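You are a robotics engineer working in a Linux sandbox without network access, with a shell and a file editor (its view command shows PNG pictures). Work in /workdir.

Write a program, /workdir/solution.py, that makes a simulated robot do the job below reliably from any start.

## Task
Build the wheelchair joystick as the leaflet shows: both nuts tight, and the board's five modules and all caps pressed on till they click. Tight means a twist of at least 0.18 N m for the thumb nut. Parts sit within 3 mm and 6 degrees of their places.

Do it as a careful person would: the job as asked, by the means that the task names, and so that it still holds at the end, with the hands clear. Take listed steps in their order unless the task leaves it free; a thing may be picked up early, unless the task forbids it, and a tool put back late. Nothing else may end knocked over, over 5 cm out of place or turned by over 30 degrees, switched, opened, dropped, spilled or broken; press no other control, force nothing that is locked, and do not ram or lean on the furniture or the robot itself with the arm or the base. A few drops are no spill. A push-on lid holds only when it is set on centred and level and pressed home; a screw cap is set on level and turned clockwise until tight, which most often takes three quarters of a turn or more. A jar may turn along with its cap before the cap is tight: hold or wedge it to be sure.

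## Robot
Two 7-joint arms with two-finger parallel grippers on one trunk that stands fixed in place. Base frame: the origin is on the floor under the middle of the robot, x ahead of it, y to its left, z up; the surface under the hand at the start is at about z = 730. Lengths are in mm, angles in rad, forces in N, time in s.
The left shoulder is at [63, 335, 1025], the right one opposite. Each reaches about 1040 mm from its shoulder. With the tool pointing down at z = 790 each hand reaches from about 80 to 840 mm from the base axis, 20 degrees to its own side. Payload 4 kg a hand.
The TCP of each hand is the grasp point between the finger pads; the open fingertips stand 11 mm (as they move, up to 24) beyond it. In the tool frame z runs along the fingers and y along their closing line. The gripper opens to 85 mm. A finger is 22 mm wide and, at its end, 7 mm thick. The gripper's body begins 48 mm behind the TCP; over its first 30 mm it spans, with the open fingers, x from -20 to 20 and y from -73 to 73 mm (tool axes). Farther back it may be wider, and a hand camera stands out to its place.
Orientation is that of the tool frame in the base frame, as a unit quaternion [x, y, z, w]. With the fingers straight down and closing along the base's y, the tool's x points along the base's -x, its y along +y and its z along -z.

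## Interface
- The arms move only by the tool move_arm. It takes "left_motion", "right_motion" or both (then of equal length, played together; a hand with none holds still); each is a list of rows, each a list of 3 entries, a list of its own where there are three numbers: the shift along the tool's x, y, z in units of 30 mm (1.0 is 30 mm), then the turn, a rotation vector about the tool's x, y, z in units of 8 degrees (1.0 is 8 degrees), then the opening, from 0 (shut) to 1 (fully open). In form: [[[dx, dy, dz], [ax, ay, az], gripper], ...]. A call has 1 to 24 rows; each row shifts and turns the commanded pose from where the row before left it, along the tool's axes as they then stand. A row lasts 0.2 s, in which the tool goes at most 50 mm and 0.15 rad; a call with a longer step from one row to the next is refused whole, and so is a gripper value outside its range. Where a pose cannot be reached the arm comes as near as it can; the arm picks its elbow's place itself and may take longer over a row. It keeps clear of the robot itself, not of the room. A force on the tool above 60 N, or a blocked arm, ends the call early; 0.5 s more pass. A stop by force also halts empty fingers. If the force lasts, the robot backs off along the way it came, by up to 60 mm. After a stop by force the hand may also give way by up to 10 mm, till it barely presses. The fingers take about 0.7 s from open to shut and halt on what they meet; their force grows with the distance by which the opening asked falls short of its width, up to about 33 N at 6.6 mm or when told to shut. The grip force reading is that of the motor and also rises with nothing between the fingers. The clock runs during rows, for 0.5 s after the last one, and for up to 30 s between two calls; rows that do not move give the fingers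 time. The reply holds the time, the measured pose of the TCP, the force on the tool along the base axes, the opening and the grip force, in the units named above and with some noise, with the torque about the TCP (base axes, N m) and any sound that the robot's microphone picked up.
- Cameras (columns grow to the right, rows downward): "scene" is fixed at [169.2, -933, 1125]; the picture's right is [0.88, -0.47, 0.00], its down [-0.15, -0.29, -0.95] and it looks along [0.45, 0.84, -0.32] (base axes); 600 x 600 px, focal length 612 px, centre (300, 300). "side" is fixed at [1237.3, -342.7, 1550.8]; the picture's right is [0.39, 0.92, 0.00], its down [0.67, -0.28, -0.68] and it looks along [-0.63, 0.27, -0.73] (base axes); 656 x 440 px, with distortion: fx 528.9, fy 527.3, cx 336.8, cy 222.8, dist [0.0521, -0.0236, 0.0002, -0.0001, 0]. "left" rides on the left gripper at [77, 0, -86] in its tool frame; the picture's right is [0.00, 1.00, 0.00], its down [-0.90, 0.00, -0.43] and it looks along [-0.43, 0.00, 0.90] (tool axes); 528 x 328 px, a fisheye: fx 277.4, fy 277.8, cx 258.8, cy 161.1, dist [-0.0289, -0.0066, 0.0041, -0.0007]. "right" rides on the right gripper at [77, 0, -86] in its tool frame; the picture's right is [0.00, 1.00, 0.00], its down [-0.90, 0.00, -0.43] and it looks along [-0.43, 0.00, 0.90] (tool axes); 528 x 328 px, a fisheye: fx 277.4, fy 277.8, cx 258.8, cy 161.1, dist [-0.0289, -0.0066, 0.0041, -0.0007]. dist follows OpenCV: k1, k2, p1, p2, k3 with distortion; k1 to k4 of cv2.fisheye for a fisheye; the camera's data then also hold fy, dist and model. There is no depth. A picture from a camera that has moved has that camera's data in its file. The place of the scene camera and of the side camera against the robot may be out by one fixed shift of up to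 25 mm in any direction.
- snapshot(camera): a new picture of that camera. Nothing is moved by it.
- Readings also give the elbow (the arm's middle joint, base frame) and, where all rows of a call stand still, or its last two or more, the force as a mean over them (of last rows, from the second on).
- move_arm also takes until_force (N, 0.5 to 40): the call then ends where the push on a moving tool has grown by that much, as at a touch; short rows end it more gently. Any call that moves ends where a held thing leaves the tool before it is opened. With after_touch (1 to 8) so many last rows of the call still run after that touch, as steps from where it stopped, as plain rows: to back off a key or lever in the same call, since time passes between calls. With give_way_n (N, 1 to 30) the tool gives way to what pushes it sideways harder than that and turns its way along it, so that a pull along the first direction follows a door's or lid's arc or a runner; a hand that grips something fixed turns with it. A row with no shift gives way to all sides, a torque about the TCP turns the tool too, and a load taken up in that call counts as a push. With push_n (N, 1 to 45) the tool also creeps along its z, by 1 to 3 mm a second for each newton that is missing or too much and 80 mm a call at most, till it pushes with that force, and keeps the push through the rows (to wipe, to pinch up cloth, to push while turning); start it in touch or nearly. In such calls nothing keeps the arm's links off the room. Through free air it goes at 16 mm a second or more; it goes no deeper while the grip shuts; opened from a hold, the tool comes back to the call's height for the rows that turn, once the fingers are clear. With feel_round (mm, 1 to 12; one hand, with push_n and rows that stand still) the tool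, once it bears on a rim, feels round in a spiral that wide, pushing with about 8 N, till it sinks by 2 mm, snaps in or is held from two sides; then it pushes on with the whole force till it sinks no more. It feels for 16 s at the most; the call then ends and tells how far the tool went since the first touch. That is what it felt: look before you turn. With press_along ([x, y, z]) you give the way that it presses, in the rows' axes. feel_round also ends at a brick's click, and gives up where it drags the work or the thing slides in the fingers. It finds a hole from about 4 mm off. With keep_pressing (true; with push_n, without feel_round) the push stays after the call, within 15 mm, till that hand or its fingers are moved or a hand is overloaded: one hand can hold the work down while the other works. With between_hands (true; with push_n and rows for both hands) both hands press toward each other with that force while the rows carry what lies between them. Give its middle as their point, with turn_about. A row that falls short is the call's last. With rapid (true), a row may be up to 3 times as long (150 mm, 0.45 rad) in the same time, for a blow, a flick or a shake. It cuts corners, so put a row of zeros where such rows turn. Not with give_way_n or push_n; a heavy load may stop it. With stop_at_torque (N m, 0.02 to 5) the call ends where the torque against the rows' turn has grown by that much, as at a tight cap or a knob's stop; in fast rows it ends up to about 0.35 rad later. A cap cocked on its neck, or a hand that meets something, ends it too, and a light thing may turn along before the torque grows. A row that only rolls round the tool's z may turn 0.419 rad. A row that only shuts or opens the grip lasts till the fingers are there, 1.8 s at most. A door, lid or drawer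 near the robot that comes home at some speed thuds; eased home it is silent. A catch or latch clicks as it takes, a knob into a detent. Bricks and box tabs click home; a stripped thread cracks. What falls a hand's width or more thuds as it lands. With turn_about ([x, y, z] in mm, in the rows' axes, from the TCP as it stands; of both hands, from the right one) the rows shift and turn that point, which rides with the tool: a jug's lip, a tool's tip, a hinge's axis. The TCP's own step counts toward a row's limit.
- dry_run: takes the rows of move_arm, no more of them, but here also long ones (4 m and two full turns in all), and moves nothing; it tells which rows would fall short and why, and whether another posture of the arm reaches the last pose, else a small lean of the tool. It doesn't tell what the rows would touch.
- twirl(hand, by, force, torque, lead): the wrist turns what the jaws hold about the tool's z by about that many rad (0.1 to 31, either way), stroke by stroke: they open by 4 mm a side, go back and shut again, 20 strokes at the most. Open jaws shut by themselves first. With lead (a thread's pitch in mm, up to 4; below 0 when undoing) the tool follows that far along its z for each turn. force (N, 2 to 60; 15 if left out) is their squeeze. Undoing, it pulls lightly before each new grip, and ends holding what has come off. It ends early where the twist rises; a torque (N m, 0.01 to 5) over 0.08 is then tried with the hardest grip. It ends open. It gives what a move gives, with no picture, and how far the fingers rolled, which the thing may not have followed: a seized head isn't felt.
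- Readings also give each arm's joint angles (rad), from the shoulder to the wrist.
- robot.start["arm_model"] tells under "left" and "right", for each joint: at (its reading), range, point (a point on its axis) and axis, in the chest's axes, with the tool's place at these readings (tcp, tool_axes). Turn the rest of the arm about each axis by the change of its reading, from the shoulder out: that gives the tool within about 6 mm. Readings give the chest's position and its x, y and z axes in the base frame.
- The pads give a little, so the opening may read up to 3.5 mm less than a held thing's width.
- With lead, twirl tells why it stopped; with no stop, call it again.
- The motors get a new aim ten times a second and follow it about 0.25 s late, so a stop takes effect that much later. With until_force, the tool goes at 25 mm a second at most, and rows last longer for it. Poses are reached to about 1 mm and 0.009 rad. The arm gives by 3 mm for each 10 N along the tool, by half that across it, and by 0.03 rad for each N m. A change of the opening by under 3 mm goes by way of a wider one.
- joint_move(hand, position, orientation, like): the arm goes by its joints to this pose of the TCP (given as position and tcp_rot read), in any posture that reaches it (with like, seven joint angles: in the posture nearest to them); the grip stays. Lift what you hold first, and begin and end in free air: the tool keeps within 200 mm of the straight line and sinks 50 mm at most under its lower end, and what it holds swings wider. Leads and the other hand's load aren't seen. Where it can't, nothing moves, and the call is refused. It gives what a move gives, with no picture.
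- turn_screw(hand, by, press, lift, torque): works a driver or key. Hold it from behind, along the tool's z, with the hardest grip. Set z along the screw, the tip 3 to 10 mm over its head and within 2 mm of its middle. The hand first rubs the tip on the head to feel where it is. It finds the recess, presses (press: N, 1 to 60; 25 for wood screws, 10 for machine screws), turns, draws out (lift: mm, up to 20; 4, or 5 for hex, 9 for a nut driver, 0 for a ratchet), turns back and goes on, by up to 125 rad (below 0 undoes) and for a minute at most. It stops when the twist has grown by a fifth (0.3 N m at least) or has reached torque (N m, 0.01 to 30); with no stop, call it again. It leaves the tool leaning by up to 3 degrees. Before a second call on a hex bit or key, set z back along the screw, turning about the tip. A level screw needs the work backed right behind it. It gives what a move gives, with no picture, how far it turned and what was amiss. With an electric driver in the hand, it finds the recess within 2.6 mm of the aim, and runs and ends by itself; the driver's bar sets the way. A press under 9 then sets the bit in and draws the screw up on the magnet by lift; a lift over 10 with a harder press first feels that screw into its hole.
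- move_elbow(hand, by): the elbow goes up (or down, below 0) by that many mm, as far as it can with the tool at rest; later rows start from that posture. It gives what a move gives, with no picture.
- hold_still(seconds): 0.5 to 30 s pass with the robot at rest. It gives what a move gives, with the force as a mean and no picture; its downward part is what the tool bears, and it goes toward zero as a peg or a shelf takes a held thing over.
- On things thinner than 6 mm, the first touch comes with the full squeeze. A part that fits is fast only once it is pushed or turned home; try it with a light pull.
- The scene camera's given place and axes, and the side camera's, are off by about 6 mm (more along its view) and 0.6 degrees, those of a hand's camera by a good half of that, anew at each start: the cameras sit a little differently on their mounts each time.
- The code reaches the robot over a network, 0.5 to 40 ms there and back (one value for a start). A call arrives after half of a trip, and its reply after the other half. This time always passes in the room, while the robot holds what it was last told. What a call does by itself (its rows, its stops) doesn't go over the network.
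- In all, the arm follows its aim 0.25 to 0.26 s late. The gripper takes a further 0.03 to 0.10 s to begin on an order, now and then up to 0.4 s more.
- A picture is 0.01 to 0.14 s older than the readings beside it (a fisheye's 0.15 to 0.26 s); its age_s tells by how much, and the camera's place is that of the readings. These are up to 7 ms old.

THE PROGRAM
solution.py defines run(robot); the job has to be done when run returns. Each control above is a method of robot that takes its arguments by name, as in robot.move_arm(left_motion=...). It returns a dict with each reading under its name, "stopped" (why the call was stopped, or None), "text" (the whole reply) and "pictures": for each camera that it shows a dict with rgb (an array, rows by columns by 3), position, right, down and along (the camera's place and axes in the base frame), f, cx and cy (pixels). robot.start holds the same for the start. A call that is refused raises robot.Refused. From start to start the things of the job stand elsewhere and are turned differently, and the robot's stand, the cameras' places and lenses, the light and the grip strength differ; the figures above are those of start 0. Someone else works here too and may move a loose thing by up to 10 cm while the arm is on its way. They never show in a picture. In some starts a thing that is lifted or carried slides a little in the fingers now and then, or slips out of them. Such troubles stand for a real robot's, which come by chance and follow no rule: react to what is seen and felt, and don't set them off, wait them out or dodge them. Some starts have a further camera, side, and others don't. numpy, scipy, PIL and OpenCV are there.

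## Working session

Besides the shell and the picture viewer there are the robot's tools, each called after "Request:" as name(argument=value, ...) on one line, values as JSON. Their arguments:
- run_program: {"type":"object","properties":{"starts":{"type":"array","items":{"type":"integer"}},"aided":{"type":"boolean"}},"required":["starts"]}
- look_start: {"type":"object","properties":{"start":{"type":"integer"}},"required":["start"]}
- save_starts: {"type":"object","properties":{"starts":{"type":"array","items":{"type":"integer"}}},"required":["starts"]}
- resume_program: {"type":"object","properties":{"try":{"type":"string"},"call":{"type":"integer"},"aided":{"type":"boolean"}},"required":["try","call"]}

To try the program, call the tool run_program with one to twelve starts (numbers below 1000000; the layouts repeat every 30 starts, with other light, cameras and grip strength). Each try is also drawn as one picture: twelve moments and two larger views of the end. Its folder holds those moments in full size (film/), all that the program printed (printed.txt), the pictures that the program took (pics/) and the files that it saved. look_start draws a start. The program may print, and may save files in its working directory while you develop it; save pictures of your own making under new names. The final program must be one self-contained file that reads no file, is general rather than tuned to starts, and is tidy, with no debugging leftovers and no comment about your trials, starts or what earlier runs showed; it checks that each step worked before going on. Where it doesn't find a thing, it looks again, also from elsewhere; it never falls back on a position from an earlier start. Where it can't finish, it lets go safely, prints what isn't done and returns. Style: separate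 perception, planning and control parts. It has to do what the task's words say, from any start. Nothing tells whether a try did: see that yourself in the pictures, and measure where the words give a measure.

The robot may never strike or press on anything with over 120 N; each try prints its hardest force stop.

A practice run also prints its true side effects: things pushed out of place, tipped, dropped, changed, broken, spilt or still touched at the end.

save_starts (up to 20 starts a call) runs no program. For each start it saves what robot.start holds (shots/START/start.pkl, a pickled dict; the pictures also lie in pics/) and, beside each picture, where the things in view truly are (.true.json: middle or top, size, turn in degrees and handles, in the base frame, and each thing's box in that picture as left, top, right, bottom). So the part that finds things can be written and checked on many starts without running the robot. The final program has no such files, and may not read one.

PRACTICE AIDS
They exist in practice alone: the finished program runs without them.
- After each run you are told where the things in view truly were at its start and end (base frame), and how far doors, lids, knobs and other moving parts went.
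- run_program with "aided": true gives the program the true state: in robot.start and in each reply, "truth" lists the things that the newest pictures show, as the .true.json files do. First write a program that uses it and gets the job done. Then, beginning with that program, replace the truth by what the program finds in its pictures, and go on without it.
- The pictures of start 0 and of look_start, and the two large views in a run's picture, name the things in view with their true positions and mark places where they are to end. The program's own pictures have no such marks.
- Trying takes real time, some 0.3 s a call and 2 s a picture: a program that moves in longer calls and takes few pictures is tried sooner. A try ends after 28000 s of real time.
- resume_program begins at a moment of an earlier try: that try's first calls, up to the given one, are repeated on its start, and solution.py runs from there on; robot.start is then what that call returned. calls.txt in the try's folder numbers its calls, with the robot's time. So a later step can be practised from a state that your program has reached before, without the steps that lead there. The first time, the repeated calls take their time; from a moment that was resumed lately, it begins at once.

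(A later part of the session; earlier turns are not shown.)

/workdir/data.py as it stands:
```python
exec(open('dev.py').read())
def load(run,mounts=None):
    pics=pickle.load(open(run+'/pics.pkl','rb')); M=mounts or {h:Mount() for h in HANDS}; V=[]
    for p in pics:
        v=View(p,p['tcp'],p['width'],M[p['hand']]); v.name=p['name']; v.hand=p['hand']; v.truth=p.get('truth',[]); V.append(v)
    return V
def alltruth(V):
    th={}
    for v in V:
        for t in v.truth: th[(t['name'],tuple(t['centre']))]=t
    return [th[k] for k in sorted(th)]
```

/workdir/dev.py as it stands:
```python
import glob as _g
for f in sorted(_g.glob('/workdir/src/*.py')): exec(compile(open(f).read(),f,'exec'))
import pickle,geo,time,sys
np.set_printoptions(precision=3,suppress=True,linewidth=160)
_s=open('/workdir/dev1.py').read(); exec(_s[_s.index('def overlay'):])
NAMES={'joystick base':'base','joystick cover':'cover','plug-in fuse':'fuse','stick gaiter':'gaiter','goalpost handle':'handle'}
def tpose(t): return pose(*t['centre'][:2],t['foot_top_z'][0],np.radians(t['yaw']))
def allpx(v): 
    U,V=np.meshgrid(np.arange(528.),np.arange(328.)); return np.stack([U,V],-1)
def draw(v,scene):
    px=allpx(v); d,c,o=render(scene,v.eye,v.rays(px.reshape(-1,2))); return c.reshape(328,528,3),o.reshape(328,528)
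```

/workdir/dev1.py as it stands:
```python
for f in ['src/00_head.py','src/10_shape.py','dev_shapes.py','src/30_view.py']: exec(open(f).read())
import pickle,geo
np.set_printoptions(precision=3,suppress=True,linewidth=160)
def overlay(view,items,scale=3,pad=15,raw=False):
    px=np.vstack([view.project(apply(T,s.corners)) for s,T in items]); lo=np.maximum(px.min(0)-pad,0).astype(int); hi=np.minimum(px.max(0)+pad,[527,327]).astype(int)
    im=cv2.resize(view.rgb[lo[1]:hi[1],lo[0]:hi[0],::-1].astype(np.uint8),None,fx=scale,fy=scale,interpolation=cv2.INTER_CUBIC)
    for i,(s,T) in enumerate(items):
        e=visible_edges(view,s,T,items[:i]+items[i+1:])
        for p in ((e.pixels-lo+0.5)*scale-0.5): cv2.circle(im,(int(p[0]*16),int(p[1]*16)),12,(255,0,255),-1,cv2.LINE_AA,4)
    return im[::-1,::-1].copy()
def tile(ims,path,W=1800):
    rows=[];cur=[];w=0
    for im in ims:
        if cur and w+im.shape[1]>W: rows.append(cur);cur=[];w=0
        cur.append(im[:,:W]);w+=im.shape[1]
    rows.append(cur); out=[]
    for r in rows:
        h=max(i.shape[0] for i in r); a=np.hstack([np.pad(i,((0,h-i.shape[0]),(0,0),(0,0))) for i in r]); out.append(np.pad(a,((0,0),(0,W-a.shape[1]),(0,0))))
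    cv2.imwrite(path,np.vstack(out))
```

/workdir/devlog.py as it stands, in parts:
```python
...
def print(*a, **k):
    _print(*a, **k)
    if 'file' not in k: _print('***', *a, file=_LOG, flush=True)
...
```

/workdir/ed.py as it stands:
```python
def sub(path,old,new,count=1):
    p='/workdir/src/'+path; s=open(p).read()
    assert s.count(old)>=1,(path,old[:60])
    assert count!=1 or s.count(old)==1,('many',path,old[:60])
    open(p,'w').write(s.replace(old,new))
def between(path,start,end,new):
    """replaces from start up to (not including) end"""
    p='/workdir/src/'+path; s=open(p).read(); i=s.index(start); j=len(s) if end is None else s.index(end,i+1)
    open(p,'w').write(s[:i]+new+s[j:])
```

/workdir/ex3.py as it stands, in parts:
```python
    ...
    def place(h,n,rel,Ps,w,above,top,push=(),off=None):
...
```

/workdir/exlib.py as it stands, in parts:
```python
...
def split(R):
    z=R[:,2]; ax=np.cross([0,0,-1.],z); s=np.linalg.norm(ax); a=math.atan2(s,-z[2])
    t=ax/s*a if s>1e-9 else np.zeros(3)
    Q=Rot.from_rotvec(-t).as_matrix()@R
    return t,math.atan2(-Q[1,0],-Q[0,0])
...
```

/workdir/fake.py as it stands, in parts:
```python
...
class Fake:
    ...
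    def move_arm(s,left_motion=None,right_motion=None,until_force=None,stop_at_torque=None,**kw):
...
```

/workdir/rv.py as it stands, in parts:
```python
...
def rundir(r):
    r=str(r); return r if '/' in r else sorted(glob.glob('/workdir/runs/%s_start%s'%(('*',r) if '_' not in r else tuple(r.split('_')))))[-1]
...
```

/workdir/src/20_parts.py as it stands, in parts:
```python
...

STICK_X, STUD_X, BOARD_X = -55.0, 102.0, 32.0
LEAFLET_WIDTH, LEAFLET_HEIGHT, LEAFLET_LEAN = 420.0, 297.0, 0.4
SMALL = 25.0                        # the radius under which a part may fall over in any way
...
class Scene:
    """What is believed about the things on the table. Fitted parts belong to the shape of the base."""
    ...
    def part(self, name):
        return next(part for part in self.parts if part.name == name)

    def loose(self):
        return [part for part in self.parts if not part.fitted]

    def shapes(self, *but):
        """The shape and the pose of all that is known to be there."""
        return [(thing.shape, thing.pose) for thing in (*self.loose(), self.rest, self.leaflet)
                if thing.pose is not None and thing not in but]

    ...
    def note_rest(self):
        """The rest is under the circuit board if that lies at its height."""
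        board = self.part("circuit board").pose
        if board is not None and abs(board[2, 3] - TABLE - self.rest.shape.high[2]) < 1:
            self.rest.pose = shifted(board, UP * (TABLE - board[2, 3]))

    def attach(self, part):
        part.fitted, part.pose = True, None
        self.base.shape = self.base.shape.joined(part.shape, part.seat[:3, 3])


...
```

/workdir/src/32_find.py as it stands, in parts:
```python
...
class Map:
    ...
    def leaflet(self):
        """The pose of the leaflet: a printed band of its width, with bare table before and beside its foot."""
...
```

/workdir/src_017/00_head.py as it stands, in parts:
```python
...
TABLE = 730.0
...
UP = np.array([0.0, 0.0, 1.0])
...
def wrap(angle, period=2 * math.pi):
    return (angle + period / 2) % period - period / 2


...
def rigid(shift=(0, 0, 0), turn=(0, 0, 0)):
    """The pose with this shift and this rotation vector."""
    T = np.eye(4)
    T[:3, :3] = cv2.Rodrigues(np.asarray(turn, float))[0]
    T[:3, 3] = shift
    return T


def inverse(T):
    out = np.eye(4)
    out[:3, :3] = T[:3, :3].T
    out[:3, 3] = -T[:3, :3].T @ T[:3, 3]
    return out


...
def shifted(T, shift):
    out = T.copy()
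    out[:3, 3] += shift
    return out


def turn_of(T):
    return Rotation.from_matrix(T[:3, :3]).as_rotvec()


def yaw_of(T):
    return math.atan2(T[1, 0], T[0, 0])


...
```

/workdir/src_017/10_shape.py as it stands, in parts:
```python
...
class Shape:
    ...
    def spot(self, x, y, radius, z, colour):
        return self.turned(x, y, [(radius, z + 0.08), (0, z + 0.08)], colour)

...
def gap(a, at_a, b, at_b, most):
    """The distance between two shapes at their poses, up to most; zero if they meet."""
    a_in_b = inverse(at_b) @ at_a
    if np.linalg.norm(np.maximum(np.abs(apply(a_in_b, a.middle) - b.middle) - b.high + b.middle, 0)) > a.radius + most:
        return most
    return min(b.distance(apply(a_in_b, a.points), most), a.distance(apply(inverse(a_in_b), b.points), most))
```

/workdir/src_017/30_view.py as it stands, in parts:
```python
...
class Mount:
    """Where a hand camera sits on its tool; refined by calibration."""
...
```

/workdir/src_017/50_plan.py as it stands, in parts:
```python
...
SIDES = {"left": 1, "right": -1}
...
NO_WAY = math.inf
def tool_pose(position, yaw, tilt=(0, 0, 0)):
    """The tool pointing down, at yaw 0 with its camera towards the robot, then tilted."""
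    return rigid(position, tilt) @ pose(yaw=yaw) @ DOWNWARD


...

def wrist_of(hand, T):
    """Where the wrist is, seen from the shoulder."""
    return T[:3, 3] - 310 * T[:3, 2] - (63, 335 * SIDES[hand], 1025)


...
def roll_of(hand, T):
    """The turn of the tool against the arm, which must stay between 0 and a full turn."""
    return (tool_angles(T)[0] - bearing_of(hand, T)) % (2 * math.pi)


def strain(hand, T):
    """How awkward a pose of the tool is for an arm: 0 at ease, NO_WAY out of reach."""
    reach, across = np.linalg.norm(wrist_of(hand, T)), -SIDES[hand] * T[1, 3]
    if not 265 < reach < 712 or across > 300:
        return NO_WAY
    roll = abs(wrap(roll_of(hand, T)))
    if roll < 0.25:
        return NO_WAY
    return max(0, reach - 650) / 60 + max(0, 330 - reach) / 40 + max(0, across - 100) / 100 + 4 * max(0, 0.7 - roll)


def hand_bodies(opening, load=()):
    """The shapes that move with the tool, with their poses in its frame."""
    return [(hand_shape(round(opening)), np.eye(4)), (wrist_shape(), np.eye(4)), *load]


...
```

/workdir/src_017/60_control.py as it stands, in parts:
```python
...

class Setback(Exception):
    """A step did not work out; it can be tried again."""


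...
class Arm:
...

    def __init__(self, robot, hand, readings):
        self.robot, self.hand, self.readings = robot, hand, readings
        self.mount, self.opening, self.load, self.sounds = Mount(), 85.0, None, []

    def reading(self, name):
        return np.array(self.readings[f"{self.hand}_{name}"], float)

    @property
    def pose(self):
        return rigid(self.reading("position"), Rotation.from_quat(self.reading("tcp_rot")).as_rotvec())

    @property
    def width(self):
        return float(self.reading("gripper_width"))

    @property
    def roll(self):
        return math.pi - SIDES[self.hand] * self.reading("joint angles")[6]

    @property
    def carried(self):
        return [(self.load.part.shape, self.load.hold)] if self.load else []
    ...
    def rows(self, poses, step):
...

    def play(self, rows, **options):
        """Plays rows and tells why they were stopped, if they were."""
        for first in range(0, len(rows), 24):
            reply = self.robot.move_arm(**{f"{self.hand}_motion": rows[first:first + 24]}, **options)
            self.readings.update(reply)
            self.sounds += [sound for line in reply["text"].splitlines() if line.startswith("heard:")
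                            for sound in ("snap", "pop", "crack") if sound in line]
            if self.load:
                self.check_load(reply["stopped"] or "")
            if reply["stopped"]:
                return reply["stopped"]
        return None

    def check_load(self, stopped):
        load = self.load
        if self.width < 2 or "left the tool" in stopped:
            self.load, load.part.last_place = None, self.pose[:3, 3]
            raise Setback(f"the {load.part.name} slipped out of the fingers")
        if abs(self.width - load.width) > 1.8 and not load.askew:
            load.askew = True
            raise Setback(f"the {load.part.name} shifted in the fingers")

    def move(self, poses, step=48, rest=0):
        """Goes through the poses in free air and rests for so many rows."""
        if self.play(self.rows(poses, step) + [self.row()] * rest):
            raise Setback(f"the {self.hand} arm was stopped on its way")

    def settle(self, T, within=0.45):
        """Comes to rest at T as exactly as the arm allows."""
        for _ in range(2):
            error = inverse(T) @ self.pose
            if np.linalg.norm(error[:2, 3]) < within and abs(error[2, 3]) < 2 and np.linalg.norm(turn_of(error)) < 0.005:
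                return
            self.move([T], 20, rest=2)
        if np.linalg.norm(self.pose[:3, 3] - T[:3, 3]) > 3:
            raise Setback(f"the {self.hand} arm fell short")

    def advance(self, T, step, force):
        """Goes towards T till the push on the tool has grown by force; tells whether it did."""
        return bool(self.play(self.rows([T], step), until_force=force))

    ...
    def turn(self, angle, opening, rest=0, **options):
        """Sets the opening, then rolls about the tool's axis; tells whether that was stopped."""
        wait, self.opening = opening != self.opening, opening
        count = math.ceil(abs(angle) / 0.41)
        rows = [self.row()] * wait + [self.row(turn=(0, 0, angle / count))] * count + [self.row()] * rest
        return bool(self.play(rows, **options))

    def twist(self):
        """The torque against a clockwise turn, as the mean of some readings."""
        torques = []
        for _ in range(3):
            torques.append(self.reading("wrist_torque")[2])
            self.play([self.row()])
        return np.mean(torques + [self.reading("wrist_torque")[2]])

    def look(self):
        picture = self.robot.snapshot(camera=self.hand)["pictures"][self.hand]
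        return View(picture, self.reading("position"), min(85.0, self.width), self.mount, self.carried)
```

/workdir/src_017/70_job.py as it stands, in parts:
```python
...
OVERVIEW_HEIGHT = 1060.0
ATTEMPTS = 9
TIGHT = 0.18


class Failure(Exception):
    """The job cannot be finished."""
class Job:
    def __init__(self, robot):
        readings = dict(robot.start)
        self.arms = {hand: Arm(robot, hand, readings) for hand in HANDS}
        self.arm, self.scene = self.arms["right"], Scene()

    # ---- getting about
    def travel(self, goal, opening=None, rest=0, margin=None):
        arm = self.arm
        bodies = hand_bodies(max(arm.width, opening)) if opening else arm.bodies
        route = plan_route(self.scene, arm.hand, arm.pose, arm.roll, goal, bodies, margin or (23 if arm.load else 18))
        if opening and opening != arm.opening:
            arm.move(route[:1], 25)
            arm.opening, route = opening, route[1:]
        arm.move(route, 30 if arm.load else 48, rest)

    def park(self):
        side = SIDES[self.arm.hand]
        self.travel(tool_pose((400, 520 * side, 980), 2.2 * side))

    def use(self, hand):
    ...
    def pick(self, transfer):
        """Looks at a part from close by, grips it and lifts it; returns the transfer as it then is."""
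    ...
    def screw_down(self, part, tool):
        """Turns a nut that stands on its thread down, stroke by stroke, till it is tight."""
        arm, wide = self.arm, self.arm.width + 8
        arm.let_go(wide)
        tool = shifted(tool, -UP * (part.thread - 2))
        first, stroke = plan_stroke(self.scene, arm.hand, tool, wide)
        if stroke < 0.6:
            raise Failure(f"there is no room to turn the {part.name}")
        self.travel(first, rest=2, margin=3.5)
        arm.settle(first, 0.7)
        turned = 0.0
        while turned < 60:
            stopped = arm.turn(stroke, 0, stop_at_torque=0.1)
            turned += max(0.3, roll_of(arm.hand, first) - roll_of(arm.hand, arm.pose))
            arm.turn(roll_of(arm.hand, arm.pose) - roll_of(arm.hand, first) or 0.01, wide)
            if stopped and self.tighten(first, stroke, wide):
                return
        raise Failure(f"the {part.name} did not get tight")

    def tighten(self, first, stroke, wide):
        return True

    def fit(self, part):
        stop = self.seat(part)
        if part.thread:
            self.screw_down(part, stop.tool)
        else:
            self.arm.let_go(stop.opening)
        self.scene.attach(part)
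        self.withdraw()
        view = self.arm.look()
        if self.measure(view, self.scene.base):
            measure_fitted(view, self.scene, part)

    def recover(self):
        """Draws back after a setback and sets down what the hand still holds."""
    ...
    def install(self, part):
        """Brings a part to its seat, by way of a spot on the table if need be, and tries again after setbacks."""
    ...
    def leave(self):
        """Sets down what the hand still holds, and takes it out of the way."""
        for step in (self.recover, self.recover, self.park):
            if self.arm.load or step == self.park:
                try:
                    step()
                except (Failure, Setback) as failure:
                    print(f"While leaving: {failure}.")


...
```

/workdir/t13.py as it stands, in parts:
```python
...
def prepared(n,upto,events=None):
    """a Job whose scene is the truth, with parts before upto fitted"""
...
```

```bash
cd /workdir && cat t16.py | head -20; cat > t33.py <<'E'
exec(open('/workdir/rv.py').read().split("if __name__")[0])
def moves(r):
    f=open(rundir(r)+'/moves.pkl','rb'); out=[]
    while True:
        try: out.append(pickle.load(f))
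        except Exception: return out
for r in sys.argv[1:]:
    M=moves(r); E=[]; q6=[]
    for m,n in zip(M,M[1:]):
        h=m['hand']; rep=m['rep']; q6.append(rep[h+'_joint angles'][5])
        if not m['where'].endswith('move') or m['aim'] is None or (n['aim'] is not None and np.allclose(n['aim'],m['aim']) and n['where']==m['where']): continue
        T=rigid(rep[h+'_position'],Rotation.from_quat(rep[h+'_tcp_rot']).as_rotvec()); e=inverse(m['aim'])@T
        E.append((np.linalg.norm(e[:3,3]),np.linalg.norm(turn_of(e)),m['where'][-30:]))
    print(r,len(E),[(round(a,1),w) for a,b,w in sorted(E)[-3:]],[(round(b,3)) for a,b,w in sorted(E,key=lambda e:e[1])[-3:]],'q6 min',min(q6))
E
python3 t33.py 016_4 016_8 016_12 016_14 015_7 015_10; grep -h "short\|out of reach" runs/01[456]_*/log.txt | cut -c1-250 | head -5
```

```text
exec(open('rv.py').read())
def moves(r):
    f=open(rundir(r)+'/moves.pkl','rb'); M=[]
    while True:
        try: M.append(pickle.load(f))
        except EOFError: return M
def P(rep,h): return rigid(rep[h+'_position'],Rotation.from_quat(rep[h+'_tcp_rot']).as_rotvec())
if __name__=='__main__' and sys.argv[0]=='t16.py':
  E={}
  for r in ('013_3','013_4','013_5','013_6'):
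    cmd={}; prev={}
    for m in moves(r):
        h=m['hand']; rep=m['rep']; T=P(rep,h); rows=m['kw'][h+'_motion']; C=cmd.get(h)
        if C is not None:
            for d,a,g in rows: C=C@rigid(np.array(d)*30,np.radians(np.array(a)*8))
        if rep['stopped'] or C is None or 'push_n' in m['kw'] or 'screw' in m['where'] or np.linalg.norm((C-T)[:3,3])>4:
            cmd[h]=T if rep['stopped'] and 'now the measured' in rep['stopped'] else None; prev[h]=None; continue
        cmd[h]=C; e=(T-C)[:3,3]; key='.'.join(m['where'].split('.')[-2:])
        if prev.get(h) is not None: E.setdefault(key,[]).append(np.r_[e,prev[h],(T-m['aim'])[:3,3]])
        prev[h]=e
016_4 218 [(np.float64(4.8), 'pick.travel.move'), (np.float64(4.8), 'survey.overview.travel.move'), (np.float64(4.9), 'pick.use.park.travel.move')] [np.float64(0.01), np.float64(0.011), np.float64(0.011)] q6 min 0.258
016_8 195 [(np.float64(2.8), 'pick.travel.move'), (np.float64(3.3), 'survey.use.park.travel.move'), (np.float64(4.0), 'pick.use.park.travel.move')] [np.float64(0.011), np.float64(0.011), np.float64(0.011)] q6 min 0.206
016_12 233 [(np.float64(13.9), 'pick.move'), (np.float64(14.0), 'pick.move'), (np.float64(147.6), 'fit.seat.aim.travel.move')] [np.float64(0.012), np.float64(0.012), np.float64(1.22)] q6 min 0.269
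016_14 218 [(np.float64(5.2), 'pick.use.park.travel.move'), (np.float64(5.7), 'fit.screw_down.travel.move'), (np.float64(7.2), 'pick.use.park.travel.move')] [np.float64(0.01), np.float64(0.011), np.float64(0.011)] q6 min 0.187
015_7 188 [(np.float64(11.7), 'd.recover.set_down.travel.move'), (np.float64(12.4), '_build.fit.seat.travel.move'), (np.float64(15.1), '_build.recover.withdraw.move')] [np.float64(0.015), np.float64(0.015), np.float64(0.028)] q6 min 0.51
015_10 59 [(np.float64(9.1), 'd.recover.set_down.travel.move'), (np.float64(10.3), 'd.recover.set_down.travel.move'), (np.float64(11.0), 'd.recover.set_down.travel.move')] [np.float64(0.014), np.float64(0.016), np.float64(0.017)] q6 min 0.4
*** Setback: the right arm fell short.
#645 t1165 l pick.advance r2 until_force=4 p[168.3 420.3 768.1] e[-1.1 4.7 6.9] y1.57 w34.4 F[-0.2 0.0 -0.6] Tz-0.04  left hand out of reach, approached as far as the arm can: row 1 (row 1: the arm would meet the robot's body; short by 4.0 mm and 0.0
#646 t1166 l pick.move r6  p[168.3 420.2 768.0] e[-1.1 6.8 8.9] y1.57 w34.4 F[0.7 0.1 -0.4] Tz-0.01  left hand out of reach, approached as far as the arm can: row 1 (row 1: the arm would meet the robot's body; short by 3.0 mm and 0.0 rad)
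#655 t1188 l pick.advance r2 until_force=4 p[177.2 426.0 767.8] e[7.2 -1.9 6.6] y-0.26 w34.4 F[0.2 -0.3 0.4] Tz-0.03  left hand out of reach, approached as far as the arm can: row 1 (row 1: the arm would meet the robot's body; short by 4.0 mm and 0.0
#656 t1189 l pick.move r6  p[177.2 426.1 767.8] e[9.2 -2.4 8.7] y-0.26 w34.4 F[-0.5 -0.5 0.7] Tz0.01  left hand out of reach, approached as far as the arm can: row 1 (row 1: the arm would meet the robot's body; short by 4.0 mm and 0.0 rad)
```

```bash
cd /workdir && grep -c "doubts" src/32_find.py && cat > e1.py <<'E'
from ed import *
# ---- planning
sub('50_plan.py','''    if roll < 0.25:
        return NO_WAY
''','''    if roll < (2.4 if T[2, 0] > 0.75 else 0.25):
        return NO_WAY
''')
sub('50_plan.py','''def wrist_of(hand, T):''','''def parking(hand):
    return tool_pose((400, 520 * SIDES[hand], 980), 2.2 * SIDES[hand])


def wrist_of(hand, T):''')
# ---- control
sub('60_control.py','''class Setback(Exception):''','''EASY_POSTURES = {"left": [-0.3, 0.25, 0.25, 1.8, -0.1, 1.1, 1.55], "right": [-0.8, 0.35, -0.4, 1.8, 0.1, 1.15, 1.3]}


class Setback(Exception):''')
sub('60_control.py','''        self.mount, self.opening, self.load, self.sounds = Mount(), 85.0, None, []
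''','''        self.mount, self.opening, self.load, self.sounds = Mount(), 85.0, None, []
        self.fell_short = False
''')
sub('60_control.py','''    @property
    def carried(self):''','''    @property
    def cramped(self):
        """Whether the arm has run into its limits, or its wrist has folded over and will do so."""
        return self.fell_short or (self.reading("joint angles")[5] < 0 and not self.load)

    @property
    def carried(self):''')
between('60_control.py','    def play(self','    def check_load','''    def note(self, reply):
        """Takes in the reply to a move; tells why that was stopped, if it was."""
        self.readings.update(reply)
        self.sounds += [sound for line in reply["text"].splitlines() if line.startswith("heard:")
                        for sound in ("snap", "pop", "crack") if sound in line]
        if self.load:
            self.check_load(reply["stopped"] or "")
        return reply["stopped"]

    def play(self, rows, **options):
        """Plays rows and tells whether they were stopped."""
        return any(self.note(self.robot.move_arm(**{f"{self.hand}_motion": rows[first:first + 24]}, **options))
                   for first in range(0, len(rows), 24))

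''')
sub('60_control.py','''            raise Setback(f"the {self.hand} arm was stopped on its way")
''','''            raise Setback(f"the {self.hand} arm was stopped on its way")
        error = inverse(poses[-1]) @ self.pose
        if np.linalg.norm(error[:3, 3]) > 20 or np.linalg.norm(turn_of(error)) > 0.08:
            self.fell_short = True
            raise Setback(f"the {self.hand} arm fell short")

    def unwind(self, T):
        """Rises to the height of T, goes there, and takes up an easy posture."""
        risen = shifted(self.pose, UP * max(0, T[2, 3] - self.pose[2, 3]))
        self.play(self.rows([risen, shifted(risen, T[:3, 3] - risen[:3, 3])], 40))
        self.fell_short = False
        self.note(self.robot.joint_move(hand=self.hand, position=T[:3, 3].tolist(), like=EASY_POSTURES[self.hand],
                                        orientation=Rotation.from_matrix(T[:3, :3]).as_quat().tolist()))
''')
sub('60_control.py','return bool(self.play(self.rows([T], step), until_force=force))','return self.play(self.rows([T], step), until_force=force)')
sub('60_control.py','return bool(self.play(rows, **options))','return self.play(rows, **options)')
between('60_control.py','    def twist(self','    def look(','''    def meets_twist(self, torque, angle, opening):
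        """Tries to turn what is between the open fingers on by angle; tells whether it resisted with that torque."""
        reply = self.robot.twirl(hand=self.hand, by=angle, force=60, torque=torque, lead=THREAD_PITCH)
        self.note(reply)
        self.opening = opening
        return "rose to the torque" in reply["text"]

''')
sub('20_parts.py','''LEAFLET_WIDTH, LEAFLET_HEIGHT''','''THREAD_PITCH = 1.25
LEAFLET_WIDTH, LEAFLET_HEIGHT''',count=0) if False else None
sub('20_parts.py','''STICK_X, STUD_X, BOARD_X = -55.0, 102.0, 32.0
''','''STICK_X, STUD_X, BOARD_X, THREAD_PITCH = -55.0, 102.0, 32.0, 1.25
''')
# ---- job
sub('70_job.py','''ATTEMPTS = 9
TIGHT = 0.18
''','''ATTEMPTS = 12                                       # grips for one part
TIGHT = 0.2                                         # the twist, in N m, that a nut is tested with
''')
sub('70_job.py','''        arm = self.arm
        bodies = hand_bodies(max(arm.width, opening))''','''        arm = self.arm
        if arm.cramped:
            arm.unwind(parking(arm.hand))
        bodies = hand_bodies(max(arm.width, opening))''')
sub('70_job.py','''        side = SIDES[self.arm.hand]
        self.travel(tool_pose((400, 520 * side, 980), 2.2 * side))
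''','''        self.travel(parking(self.arm.hand))
''')
between('70_job.py','        turned = 0.0\n','    def fit(self','''        turned = 0.0
        while turned < 2 * math.pi * part.thread / THREAD_PITCH + 25:
            stopped, angle = self.stroke(first, stroke, wide, stop_at_torque=0.1)
            turned += max(2 * stopped, angle)
            if stopped and self.tighten(first, stroke, wide):
                return
        raise Failure(f"the {part.name} did not get tight")

    def stroke(self, first, angle, wide, **options):
        """Grips, turns clockwise, opens and turns back to first; tells whether and after how far it was stopped."""
        arm = self.arm
        stopped = arm.turn(angle, 0, **options)
        self.squeeze, turned = float(arm.reading("grip_force")), roll_of(arm.hand, first) - roll_of(arm.hand, arm.pose)
        arm.turn(-turned or 0.01, wide)
        return stopped, turned

    def tighten(self, first, stroke, wide):
        """Turns a seated nut till the fingers slip on it, more often with a weak grip; tells whether it is tight."""
        for _ in range(round(np.interp(self.squeeze, (24, 34), (12, 3)))):
            self.stroke(first, min(stroke, 2.4), wide)
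        tight = self.arm.meets_twist(TIGHT, min(stroke, 1.2), wide)
        self.arm.move([first], 5, rest=1)
        return tight

''')
sub('70_job.py','''        self.arm, self.scene = self.arms["right"], Scene()
''','''        self.arm, self.scene, self.refusal = self.arms["right"], Scene(), robot.Refused
''')
sub('70_job.py','''                except (Failure, Setback) as failure:
                    print(f"While''','''                except (Failure, Setback, self.refusal) as failure:
                    print(f"While''')
E
python3 e1.py && grep -h "grip_force\|grip force" /dev/null; python3 - <<'E'
exec(open('/workdir/t16.py').read().split("if __name__=='__main__' and sys.argv[0]=='t16.py'")[0])
for r in ('016_4','016_8','016_14'):
    M=[m for m in moves(r) if 'screw_down.turn' in m['where'] and m['kw'].get('stop_at_torque')]
    print(r,[(round(m['rep'][m['hand']+'_grip_force']),bool(m['rep']['stopped'])) for m in M if m['rep']['stopped']], len(M), np.percentile([m['rep'][m['hand']+'_grip_force'] for m in M],[0,50,100]))
M=[m for m in moves('016_4') if m['name']=='twirl']
print(M[0]['rep']['text'][-600:]); print(M[0]['rep']['stopped'], list(M[0]['rep']))
E
```

```text
2
016_4 [(23, True), (23, True)] 33 [23.  23.8 24.4]
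016_8 [(42, True), (42, True)] 32 [41.1 41.8 42.5]
016_14 [(43, True), (43, True)] 33 [42.2 42.8 43.4]
873, 1.372, -1.768]
left_elbow: [331.6, 48.7, 1183.8]
right_position: [401.4, -518.2, 981.7]
right_tcp_rot: [0.892, 0.452, 0.001, -0.001]
right_wrist_force: [-0.6, -1.0, 0.8]
right_mean force: [0.12, -0.08, -0.2]
right_wrist_torque: [0.01, 0.01, 0.02]
right_gripper_width: 24.0
right_grip_force: 0.0
right_joint angles: [-0.799, 0.286, -0.372, 1.763, 0.112, 1.114, 1.33]
right_elbow: [137.2, -416.6, 1432.3]
chest position: [0.0, 0.1, 1024.7]
chest axes: [[1.0, 0.0, 0.0], [0.0, 1.0, 0.0], [0.0, 0.0, 1.0]]
fingers rolled: 0.035
strokes: 2
stopped: the twist at the wrist rose to the torque asked for
the twist at the wrist rose to the torque asked for ['stopped', 'text', 't', 'left_position', 'left_tcp_rot', 'left_wrist_force', 'left_mean force', 'left_wrist_torque', 'left_gripper_width', 'left_grip_force', 'left_joint angles', 'left_elbow', 'right_position', 'right_tcp_rot', 'right_wrist_force', 'right_mean force', 'right_wrist_torque', 'right_gripper_width', 'right_grip_force', 'right_joint angles', 'right_elbow', 'chest position', 'chest axes', 'fingers rolled', 'strokes', 'truth']
```

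```bash
cd /workdir && cat > e1.py <<'E'
from ed import *
sub('60_control.py','''        self.fell_short = False

    def reading''','''        self.fell_short, self.strength = False, 0.0

    def reading''')
sub('60_control.py','''        self.readings.update(reply)
''','''        self.readings.update(reply)
        self.strength = max(self.strength, float(self.reading("grip_force")))
''')
sub('60_control.py','''        reply = self.robot.twirl(hand=self.hand, by=angle, force=60, torque=torque, lead=THREAD_PITCH)
        self.note(reply)
        self.opening = opening
        return "rose to the torque" in reply["text"]
''','''        stopped = self.note(self.robot.twirl(hand=self.hand, by=angle, force=60, torque=torque, lead=THREAD_PITCH))
        return "rose to the torque" in (stopped or "")
''')
sub('60_control.py','def meets_twist(self, torque, angle, opening):','def meets_twist(self, torque, angle):')
sub('70_job.py','''        self.squeeze, turned = float(arm.reading("grip_force")), roll_of(arm.hand, first) - roll_of(arm.hand, arm.pose)
''','''        if arm.width < wide - 14:
            raise Setback("the nut is no longer between the fingers")
        turned = roll_of(arm.hand, first) - roll_of(arm.hand, arm.pose)
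''')
sub('70_job.py','np.interp(self.squeeze, (24, 34), (12, 3))','np.interp(self.arm.strength, (24, 34), (12, 3))')
sub('70_job.py','meets_twist(TIGHT, min(stroke, 1.2), wide)','meets_twist(TIGHT, min(stroke, 1.2))')
E
python3 e1.py; cat fake.py | head -120
```

```text
"""Kinematic stand-in for the robot (development only)."""
exec(open('data.py').read())
CAM=geo.start(0)['pictures']['left']
class Refused(Exception): pass
class Fake:
    Refused=Refused
    def __init__(s,layout,poses,seed=0,events=None):
        s.rng=np.random.default_rng(seed); st=geo.start(layout); s.t=0; s.snaps=0; s.events=events or {}
        s.T={h:rigid(st[h+'_position'],Rotation.from_quat(st[h+'_tcp_rot']).as_rotvec()) for h in HANDS}
        s.roll={h:math.pi-SIDES[h]*st[h+'_joint angles'][6] for h in HANDS}
        s.roll={h:s.roll[h]+wrap(roll_of(h,s.T[h])-s.roll[h]) for h in HANDS}
        s.w={h:85. for h in HANDS}; s.held={h:None for h in HANDS}; s.torque=0
        s.sc=Scene(); s.all=s.sc.parts+[s.sc.rest,s.sc.leaflet]
        for p in s.all: p.pose=poses[p.name].copy(); p.on=False; p.angle=0; p.snapped=False
        s.M={h:Mount() for h in HANDS}
        for h in HANDS: s.M[h].pose=s.M[h].pose@rigid(s.rng.normal(0,[1.5,1.5,3]),s.rng.normal(0,0.004,3))
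        s.start=s.reply(); s.hits={}; s.carried=0; s.lifts=0
    def reply(s,stopped=None,heard=()):
        r={'stopped':stopped,'text':'\n'.join('heard: '+x for x in heard),'t':s.t,'pictures':{}}
        for h in HANDS:
            r.update({h+'_position':s.T[h][:3,3].round(1).tolist(),h+'_tcp_rot':Rotation.from_matrix(s.T[h][:3,:3]).as_quat().round(3).tolist(),h+'_gripper_width':s.w[h],
                h+'_joint angles':[0]*6+[SIDES[h]*(math.pi-s.roll[h])],h+'_wrist_torque':[0,0,s.torque],h+'_wrist_force':[0,0,0]})
        return r
    def seat_of(s,p):
        for q in s.sc.parts[1:]:
            if q is p or (q.thread and p.thread):
                S=s.sc.base.pose@q.seat
                if math.dist(S[:2,3],p.pose[:2,3])<3: return S
    def support(s,p):
        S=s.seat_of(p)
        if S is not None: return S[2,3]+p.thread*(1-min(1,p.angle/38.7))
        if p.name=='circuit board' and math.dist(p.pose[:2,3],s.sc.rest.pose[:2,3])<10: return TABLE+14
        return TABLE
    def put(s,p,T):
        if p is s.sc.base:
            for q in s.sc.parts:
                if q.on: q.pose=T@inverse(p.pose)@q.pose
        p.pose=T
    def move_arm(s,left_motion=None,right_motion=None,until_force=None,stop_at_torque=None,**kw):
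        h='left' if left_motion else 'right'; rows=left_motion or right_motion; assert 1<=len(rows)<=24; heard=[]; s.t+=0.5
        for d,a,g in rows:
            d=np.array(d)*30; a=np.radians(np.array(a)*8); assert 0<=g<=1 and np.linalg.norm(d)<=50 and np.linalg.norm(a)<=(0.419 if not a[:2].any() and not d.any() else 0.15),(d,a)
            s.t+=max(0.2,np.linalg.norm(d)/25 if until_force else 0); T0=s.T[h]; T=T0@rigid(d,a)
            if s.held[h] and g*85>s.w[h]+1:
                p=s.held[h][0]; s.held[h]=None; s.torque=0; z=s.support(p)
                if p.pose[2,2]>0.9 and p.pose[2,3]-z>2: print('   FAKE dropped',p.name,p.pose[2,3]-z)
                s.put(p,pose(*p.pose[:2,3],z,yaw_of(p.pose)) if p.pose[2,2]>0.9 else shifted(p.resting(p.pose),[*p.pose[:2,3],0])); p.on=s.seat_of(p) is not None
            if not s.held[h]:
                w0=s.w[h]; s.w[h]=g*85
                for p in s.sc.parts:
                    H=inverse(T0)@p.pose
                    if np.linalg.norm(H[:3,3])>90: continue
                    P=apply(H,p.shape.edges(apply(inverse(H),[300,0,0]))[0]); P=P[(abs(P[:,0])<11)&(P[:,2]<finger_tip(max(0,w0-14))-0.2)&(P[:,2]>-12)]
                    if len(P)>3 and abs(P[:,1]).max()<w0/2+1 and g*85<np.ptp(P[:,1]) and (not p.on or p.thread or np.ptp(P[:,1])>15):
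                        wd=np.ptp(P[:,1]); wd=min([gr.width for gr in p.grips if abs(gr.width-wd)<(2.5 if p.name!='gaiter' else 20)] or [wd])
                        H[1,3]-=(P[:,1].max()+P[:,1].min())/2; s.held[h]=(p,H); s.w[h]=wd; p.on=False; s.lifts+=1; s.carried=0; break
            w=np.linalg.norm(wrist_of(h,T))
            if w>725 or w<250: s.hits['reach %s'%h]=round(w)
            s.roll[h]+=wrap(roll_of(h,T)-s.roll[h])
            if not -0.1<s.roll[h]<6.38: s.hits['roll %s'%h]=round(s.roll[h],2)
            s.T[h]=T; bodies=hand_bodies(s.w[h]); p=None
            if s.held[h]:
                p,H=s.held[h]; s.put(p,T@H); s.carried+=np.linalg.norm(d)
                ev=s.events.get(s.lifts)
                if ev and s.carried>ev[1]:
                    del s.events[s.lifts]
                    if ev[0]=='slip':
                        s.held[h]=None; s.w[h]=0; s.put(p,pose(*p.pose[:2,3],TABLE,yaw_of(p.pose))@(ev[2] if len(ev)>2 else np.eye(4))); print('   FAKE slip',p.name); return s.reply('the held thing left the tool')
                    if ev[0]=='slide': s.held[h]=(p,ev[2]@H); print('   FAKE slide',p.name)
                    if ev[0]=='base': s.put(s.sc.base,s.sc.base.pose@ev[2]); print('   FAKE base moved')
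                if p.thread and s.seat_of(p) is not None and not d.any() and p.pose[2,3]<s.support(p)+1:
                    p.angle+=a[2]; s.held[h]=(p,inverse(T)@shifted(p.pose,UP*(s.support(p)-p.pose[2,3]))); s.torque=0.3*(p.angle>38.7)
                    if s.torque and stop_at_torque: return s.reply('torque')
                under=s.support(p)-min(p.pose[2,3],p.pose[2,3] if p.pose[2,2]>0.95 else apply(p.pose,p.shape.points)[:,2].min())
                if under>0 and d.any() and T[2,3]<T0[2,3]:
                    s.T[h]=shifted(T,UP*under); s.put(p,s.T[h]@H)
                    if not until_force: s.hits['ram '+p.name]=under
                    elif until_force>10 and p.clicks: heard=['snap']; p.snapped=True
                    if until_force: return s.reply('force',heard)
                if s.seat_of(p) is None and p.pose[2,3]>s.support(p)+3: bodies=bodies+[(p.shape,H)]
            for q in s.all:
                if q is not p and not(p is s.sc.base and q.on) and not (getattr(q,'thread',0) and q.on and s.w[h]<26) and clearance(bodies,s.T[h],[(q.shape,q.pose)],0.3)<0.3: s.hits['hit %s %s'%(q.name,p.name if p else '')]=round(s.t)
            o='left' if h=='right' else 'right'
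            if np.linalg.norm((s.T[h]-s.T[o])[:2,3])<170: s.hits['arms']=round(s.t)
        return s.reply(None,heard)
    def snapshot(s,camera):
        h=camera; s.snaps+=1; C=s.T[h]@Mount().pose
        pic=dict(CAM,right=C[:3,0],down=C[:3,1],along=C[:3,2],position=C[:3,3]); v=View(pic,s.T[h][:3,3],s.w[h],s.M[h])
        sc=[(hand_shape(round(s.w[h])),s.T[h])]+[(p.shape,p.pose) for p in s.all if p is not s.sc.leaflet]+[(SHEET,s.sc.leaflet.pose)]
        im=blur(draw(v,sc)[0],0.8)*1.02+s.rng.normal(0,2,(328,528,3)); pic['rgb']=np.clip(im,0,255).astype(np.uint8)
        return {'pictures':{h:pic}}
SHEET=Shape().box((0,3),span(420),(0,297),(150,150,160)).finish()
def layout_poses(n):
    return pickle.load(open('tmp/layouts.pkl','rb'))[n]
def report(f):
    bad=[]
    for p in f.sc.parts[1:]:
        S=f.seat_of(p)
        if S is None or abs(p.pose[2,3]-S[2,3])>1 or (p.clicks and not p.snapped) or (p.period and abs(wrap(yaw_of(p.pose)-yaw_of(S),p.period))>0.05): bad.append(p.name)
    return 't %.0f snaps %d lifts %d bad %s hits %s'%(f.t,f.snaps,f.lifts,bad,f.hits)
if __name__=='__main__':
    for n in map(int,sys.argv[1:]):
        t=time.time(); f=Fake(n,layout_poses(n),n); run(f); print('LAYOUT',n,'cpu %.0f'%(time.time()-t),report(f),flush=True)
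```

```bash
cd /workdir && python3 - <<'E'
s=open('fake.py').read()
s=s.replace("h+'_joint angles':[0]*6+","h+'_grip_force':30.0,h+'_joint angles':[0]*5+[1.0]+")
s=s.replace("    def snapshot(s,camera):","""    def twirl(s,hand,**kw):
        s.held[hand]=None; s.w[hand]=33; s.torque=0; return s.reply('the twist at the wrist rose to the torque asked for')
    def joint_move(s,hand,position,orientation,like):
        s.T[hand]=rigid(position,Rotation.from_quat(orientation).as_rotvec()); s.roll[hand]=roll_of(hand,s.T[hand]); return s.reply()
    def snapshot(s,camera):""")
open('fake.py','w').write(s)
E
export OMP_NUM_THREADS=1 OPENBLAS_NUM_THREADS=1; (timeout 560 python3 fake.py 2 > tmp/f2.txt 2>&1 & timeout 560 python3 fake.py 3 > tmp/f3.txt 2>&1; wait); grep -v "^Fitted" tmp/f2.txt tmp/f3.txt | tail -20
```

```text
tmp/f2.txt:The joystick is built.
tmp/f2.txt:LAYOUT 2 cpu 266 t 945 snaps 103 lifts 74 bad [] hits {}
tmp/f3.txt:Stopped: the handle could not be fitted. Not fitted: handle, handle cap.
tmp/f3.txt:LAYOUT 3 cpu 322 t 1093 snaps 122 lifts 86 bad ['handle', 'handle cap'] hits {'hit stick unit ': 911}
```

```bash
cd /workdir && tail -18 tmp/f3.txt; cat t13.py | head -30
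```

```text
Fitted the centring cone.
Fitted the circuit board.
Fitted the buzzer.
Fitted the fuse.
Fitted the radio module.
Fitted the display.
Fitted the relay.
Fitted the cover.
Fitted the first thumb nut.
Fitted the second thumb nut.
Fitted the blue cap.
Fitted the red cap.
Fitted the green cap.
Fitted the yellow cap.
Fitted the gaiter.
Fitted the gaiter ring.
Stopped: the handle could not be fitted. Not fitted: handle, handle cap.
LAYOUT 3 cpu 322 t 1093 snaps 122 lifts 86 bad ['handle', 'handle cap'] hits {'hit stick unit ': 911}
exec(open('fake.py').read().split("if __name__")[0])
import traceback
def prepared(n,upto,events=None):
    """a Job whose scene is the truth, with parts before upto fitted"""
    f=Fake(n,layout_poses(n),n,events); job=Job(f); sc=job.scene
    for h in HANDS: job.arms[h].mount.pose=f.M[h].pose.copy()
    for p,q in zip(sc.parts+[sc.rest,sc.leaflet],f.all): p.pose=q.pose.copy()
    sc.area=cv2.convexHull(np.float32([p.pose[:2,3] for p in sc.parts]))
    for p,q in zip(sc.parts[1:upto],f.all[1:upto]):
        q.pose=sc.base.pose@q.seat; q.on=q.snapped=True; q.angle=40; sc.attach(p)
    job.arm=job.arms['left']; job.park(); job.arm=job.arms['right']; f.hits={}
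    return f,job
if __name__=='__main__' and sys.argv[0]=='t13.py':
    for n in map(int,sys.argv[1:]):
        f,job=prepared(n,1); job.survey=lambda:None; t=time.time()
        try: job.build()
        except Exception: traceback.print_exc()
        print('LAYOUT',n,'cpu %.0f'%(time.time()-t),report(f),flush=True)
```

```bash
cd /workdir && cat > t34.py <<'E'
exec(open('t13.py').read().split("if __name__=='__main__' and sys.argv[0]=='t13.py'")[0])
f,job=prepared(3,18); sc=job.scene; h=sc.part('handle'); print([p.name for p in sc.loose()], sc.base.pose[:2,3], yaw_of(sc.base.pose), h.pose[:2,3])
old=job.plan
def plan(p):
    t=old(p); print('plan',t.part.name,t.hand,'cost %.1f'%t.pick.cost,np.round(p.pose[:3,3]),'%.2f'%yaw_of(p.pose),None if t.spot is None else (np.round(t.spot.place[:3,3]),round(yaw_of(t.spot.place),2)),flush=True); return t
job.plan=plan; ATTEMPTS=3
try: job.install(h)
except Failure as e: print(e)
print(f.hits, f.sc.part('handle').pose[:3,3])
E
export OMP_NUM_THREADS=1 OPENBLAS_NUM_THREADS=1; python3 t34.py
```

```text
['base', 'handle', 'handle cap'] [654.223 -45.724] -1.608096297836204 [ 859.255 -375.717]
plan base right cost 0.3 [ 859. -376.  730.] 0.09 (array([570., -20., 730.]), -1.08)
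plan base right cost 0.3 [654. -46. 730.] -1.61 (array([570., -20., 730.]), -1.08)
plan base left cost 0.0 [ 859. -376.  730.] 0.09 (array([570., -20., 730.]), -1.08)
plan base left cost 0.0 [570. -20. 730.] -1.08 (array([570., -20., 730.]), -1.08)
plan base left cost 0.0 [ 859. -376.  730.] 0.09 (array([570., -20., 730.]), -1.08)
plan base left cost 0.0 [570. -20. 730.] -1.08 (array([570., -20., 730.]), -1.08)
the handle could not be fitted
{'hit stick unit ': 26} [ 859.255 -375.717  730.   ]
```

```bash
cd /workdir && ls t*.py | tr '\n' ' '; grep -l "plan_transfer" t*.py; cat > t35.py <<'E'
exec(open('dev.py').read())
L=pickle.load(open('tmp/layouts.pkl','rb'))
class J(Job):
    def __init__(s): s.scene=Scene(); s.arm=type('A',(),dict(hand='right'))()
def scene_for(n):
    j=J(); sc=j.scene
    for p in sc.parts+[sc.rest,sc.leaflet]: p.pose=L[n][p.name].copy()
    sc.area=cv2.convexHull(np.float32([p.pose[:2,3] for p in sc.parts])); return j
if __name__=='__main__' and sys.argv[0]=='t35.py':
  for n in map(int,sys.argv[1:]):
    j=scene_for(n); sc=j.scene; out=[]; t0=time.time()
    for p in sc.parts[1:]:
        for k in range(5):
            try: t=j.plan(p)
            except Setback: out.append('NOWAY %s %s'%(p.name,p.pose[:2,3].round())); break
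            j.arm.hand=t.hand
            if t.spot is None:
                if t.pick.cost>3: out.append('dear %s %.1f'%(p.name,t.pick.cost))
                break
            if t.part is not p and k: out.append('LOOP %s %s %.2f'%(p.name,p.pose[:2,3].round(),yaw_of(p.pose))); break
            out.append('%s%s'%(t.part.name,'(%.1f)'%t.pick.cost if t.pick.cost>3 else '')); t.part.pose=t.spot.place
        sc.attach(p)
    print(n,'%.0fs'%(time.time()-t0),out,flush=True)
E
export OMP_NUM_THREADS=1 OPENBLAS_NUM_THREADS=1; (timeout 570 python3 t35.py $(seq 0 14) > tmp/p1.txt 2>&1 & timeout 570 python3 t35.py $(seq 15 29) > tmp/p2.txt 2>&1; wait); cat tmp/p1.txt tmp/p2.txt | cut -c1-220
```

```text
t1.py t10.py t11.py t12.py t13.py t14.py t15.py t16.py t17.py t18.py t19.py t2.py t20.py t21.py t22.py t23.py t24.py t25.py t26.py t27.py t28.py t29.py t3.py t30.py t31.py t32.py t33.py t34.py t4.py t5.py t6.py t7.py t8.py t9.py Traceback (most recent call last):
  File "/workdir/t35.py", line 11, in <module>
    j=scene_for(n); sc=j.scene; out=[]; t0=time.time()
  File "/workdir/t35.py", line 7, in scene_for
    for p in sc.parts+[sc.rest,sc.leaflet]: p.pose=L[n][p.name].copy()
                                                   ^^^^^^^^^^^^^^^^^
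AttributeError: 'NoneType' object has no attribute 'copy'
Traceback (most recent call last):
  File "/workdir/t35.py", line 11, in <module>
    j=scene_for(n); sc=j.scene; out=[]; t0=time.time()
  File "/workdir/t35.py", line 7, in scene_for
    for p in sc.parts+[sc.rest,sc.leaflet]: p.pose=L[n][p.name].copy()
                                                   ~^^^
KeyError: 15
```

```bash
cd /workdir && ls shots/3/pics; python3 - <<'E'
import json,glob,pickle,collections
L=pickle.load(open('tmp/layouts.pkl','rb')); print(list(L))
for n in range(30):
    th={}
    for f in glob.glob('shots/%d/pics/*.true.json'%n):
        d=json.load(open(f)); d=d if isinstance(d,list) else d['things']
        for t in d: th[(t['name'],round(t['centre'][0]),round(t['centre'][1]))]=t
    c=collections.Counter(k[0] for k in th)
    print(n,len(th),end='; ')
    if n==3: keep=th
print(); print(sorted(keep)); print([t for k,t in keep.items() if 'leaf' in k[0] or 'circuit' in k[0]])
print(L[3]['leaflet'].round(2), L[3]['board rest'].round(2), L[3]['circuit board'].round(2))
E
```

```text
000_left.json
000_left.png
000_left.true.json
000_right.json
000_right.png
000_right.true.json
000_scene.json
000_scene.png
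000_scene.true.json
000_side.json
000_side.png
000_side.true.json
[0, 1, 2, 4, 3]
0 16; 1 16; 2 16; 3 16; 4 16; 5 16; 6 16; 7 16; 8 16; 9 16; 10 16; 11 16; 12 16; 13 16; 14 16; 15 16; 16 16; 17 16; 18 16; 19 16; 20 16; 21 16; 22 16; 23 16; 24 16; 25 16; 26 16; 27 16; 28 16; 29 16; 
[('buzzer', 504, 255), ('centring cone', 489, -67), ('circuit board', 635, 256), ('display', 554, 260), ('gaiter ring', 762, -70), ('goalpost handle', 863, -379), ('handle cap', 507, -123), ('joystick base', 654, -46), ('joystick cover', 824, 221), ('plug-in fuse', 469, 154), ('radio module', 647, 372), ('relay', 635, 125), ('stick gaiter', 497, -234), ('stick unit', 522, 3), ('thumb nut', 649, -219), ('thumb nut', 784, -546)]
[{'name': 'circuit board', 'centre': [635.0, 256.0, 748.0], 'size': [122.0, 46.0, 8.0], 'yaw': -103.0, 'tilt': 0, 'foot_top_z': [744.0, 752.0], 'box': [324, 185, 394, 223]}]
[[ 9.2000e-01 -2.0000e-02  3.9000e-01  8.2032e+02]
 [ 2.0000e-02  1.0000e+00  1.0000e-02 -8.4010e+01]
 [-3.9000e-01  0.0000e+00  9.2000e-01  7.3000e+02]
 [ 0.0000e+00  0.0000e+00  0.0000e+00  1.0000e+00]] [[-2.20e-01  9.70e-01  0.00e+00  6.35e+02]
 [-9.70e-01 -2.20e-01  0.00e+00  2.56e+02]
 [ 0.00e+00  0.00e+00  1.00e+00  7.30e+02]
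 [ 0.00e+00  0.00e+00  0.00e+00  1.00e+00]] [[-2.20e-01  9.70e-01  0.00e+00  6.35e+02]
 [-9.70e-01 -2.20e-01  0.00e+00  2.56e+02]
 [ 0.00e+00  0.00e+00  1.00e+00  7.44e+02]
 [ 0.00e+00  0.00e+00  0.00e+00  1.00e+00]]
```

```bash
cd /workdir && cat > mklay.py <<'E'
exec(open('dev.py').read())
import json,glob
old=pickle.load(open('tmp/layouts.pkl','rb')); L={}
for n in range(30):
    d=json.load(open('shots/%d/pics/000_side.true.json'%n)) if glob.glob('shots/%d/pics/000_side.true.json'%n) else []
    th={}
    for f in glob.glob('shots/%d/pics/*.true.json'%n):
        d=json.load(open(f)); d=d if isinstance(d,list) else d['things']
        for t in d: th[(t['name'],round(t['centre'][0]),round(t['centre'][1]))]=t
    sc=Scene(); P={}; nuts=['first thumb nut','second thumb nut']
    for t in th.values():
        name=NAMES.get(t['name'],t['name']); name=nuts.pop(0) if name=='thumb nut' else name
        P[name]=tpose(t)
    rng=np.random.default_rng(n)
    for p in sc.parts: p.pose=P.get(p.name)
    miss=[p.name for p in sc.parts if p.pose is None]
    for p in sc.parts:
        while p.pose is None:
            T=pose(rng.uniform(350,700),rng.uniform(-450,450),TABLE)
            if all(gap(s,A,p.shape,T,40)>=40 for s,A in sc.shapes()): p.pose=T
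    sc.note_rest(); sc.leaflet.pose=old[n]['leaflet'] if n in old and old[n]['leaflet'] is not None else pose(1300,0,TABLE)
    L[n]={p.name:p.pose for p in sc.parts+[sc.rest,sc.leaflet]}
    if len(miss)!=4: print(n,miss)
    if n in old and n: print(n,[(k,round(math.degrees(wrap(yaw_of(old[n][k])-yaw_of(L[n][k]))))) for k in ('base','cover','circuit board','handle','relay','fuse')])
pickle.dump(L,open('tmp/layouts30.pkl','wb'))
E
export OMP_NUM_THREADS=1 OPENBLAS_NUM_THREADS=1; python3 mklay.py; sed -i 's/layouts.pkl/layouts30.pkl/' t35.py;  (timeout 560 python3 t35.py $(seq 0 14) > tmp/p1.txt 2>&1 & timeout 560 python3 t35.py $(seq 15 29) > tmp/p2.txt 2>&1; wait); cat tmp/p1.txt tmp/p2.txt | cut -c1-220
```

```text
1 [('base', 0), ('cover', 0), ('circuit board', 0), ('handle', 180), ('relay', 180), ('fuse', 0)]
2 [('base', 0), ('cover', -1), ('circuit board', 0), ('handle', 1), ('relay', -22), ('fuse', -3)]
3 [('base', 0), ('cover', 0), ('circuit board', 0), ('handle', 177), ('relay', -178), ('fuse', 179)]
4 [('base', 0), ('cover', 1), ('circuit board', 0), ('handle', -1), ('relay', -178), ('fuse', 1)]
0 44s ['base', 'circuit board', 'buzzer', 'fuse', 'radio module', 'cover', 'red cap', 'yellow cap', 'gaiter']
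1 41s ['buzzer', 'radio module', 'second thumb nut']
2 40s ['centring cone', 'circuit board', 'fuse', 'radio module', 'relay', 'cover', 'green cap', 'yellow cap']
3 52s ['circuit board', 'buzzer', 'radio module', 'display', 'relay', 'cover', 'second thumb nut', 'gaiter ring', 'base', 'LOOP handle [ 863. -379.] -3.00']
4 36s ['cover', 'handle', 'handle cap']
5 33s ['buzzer', 'radio module', 'second thumb nut']
6 45s ['buzzer', 'radio module', 'relay', 'blue cap', 'red cap', 'yellow cap']
7 42s ['circuit board', 'fuse', 'radio module', 'display', 'cover', 'first thumb nut', 'yellow cap']
8 28s ['handle']
9 29s ['buzzer']
10 28s ['handle cap']
11 26s []
12 24s []
13 26s []
14 25s []
15 35s ['radio module', 'handle cap']
16 25s []
17 28s ['base', 'centring cone', 'circuit board', 'buzzer', 'cover', 'green cap', 'handle cap']
18 35s ['base', 'cover(3.6)', 'handle(3.5)']
19 32s ['buzzer', 'handle']
20 30s ['second thumb nut']
21 37s ['display', 'relay', 'gaiter', 'handle', 'handle cap']
22 49s ['circuit board', 'buzzer', 'radio module', 'display', 'relay', 'cover', 'second thumb nut', 'green cap', 'yellow cap']
23 26s []
24 27s ['radio module', 'gaiter']
25 23s []
26 24s []
27 27s ['centring cone', 'cover', 'red cap', 'gaiter ring']
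28 29s ['handle cap']
29 26s []
```

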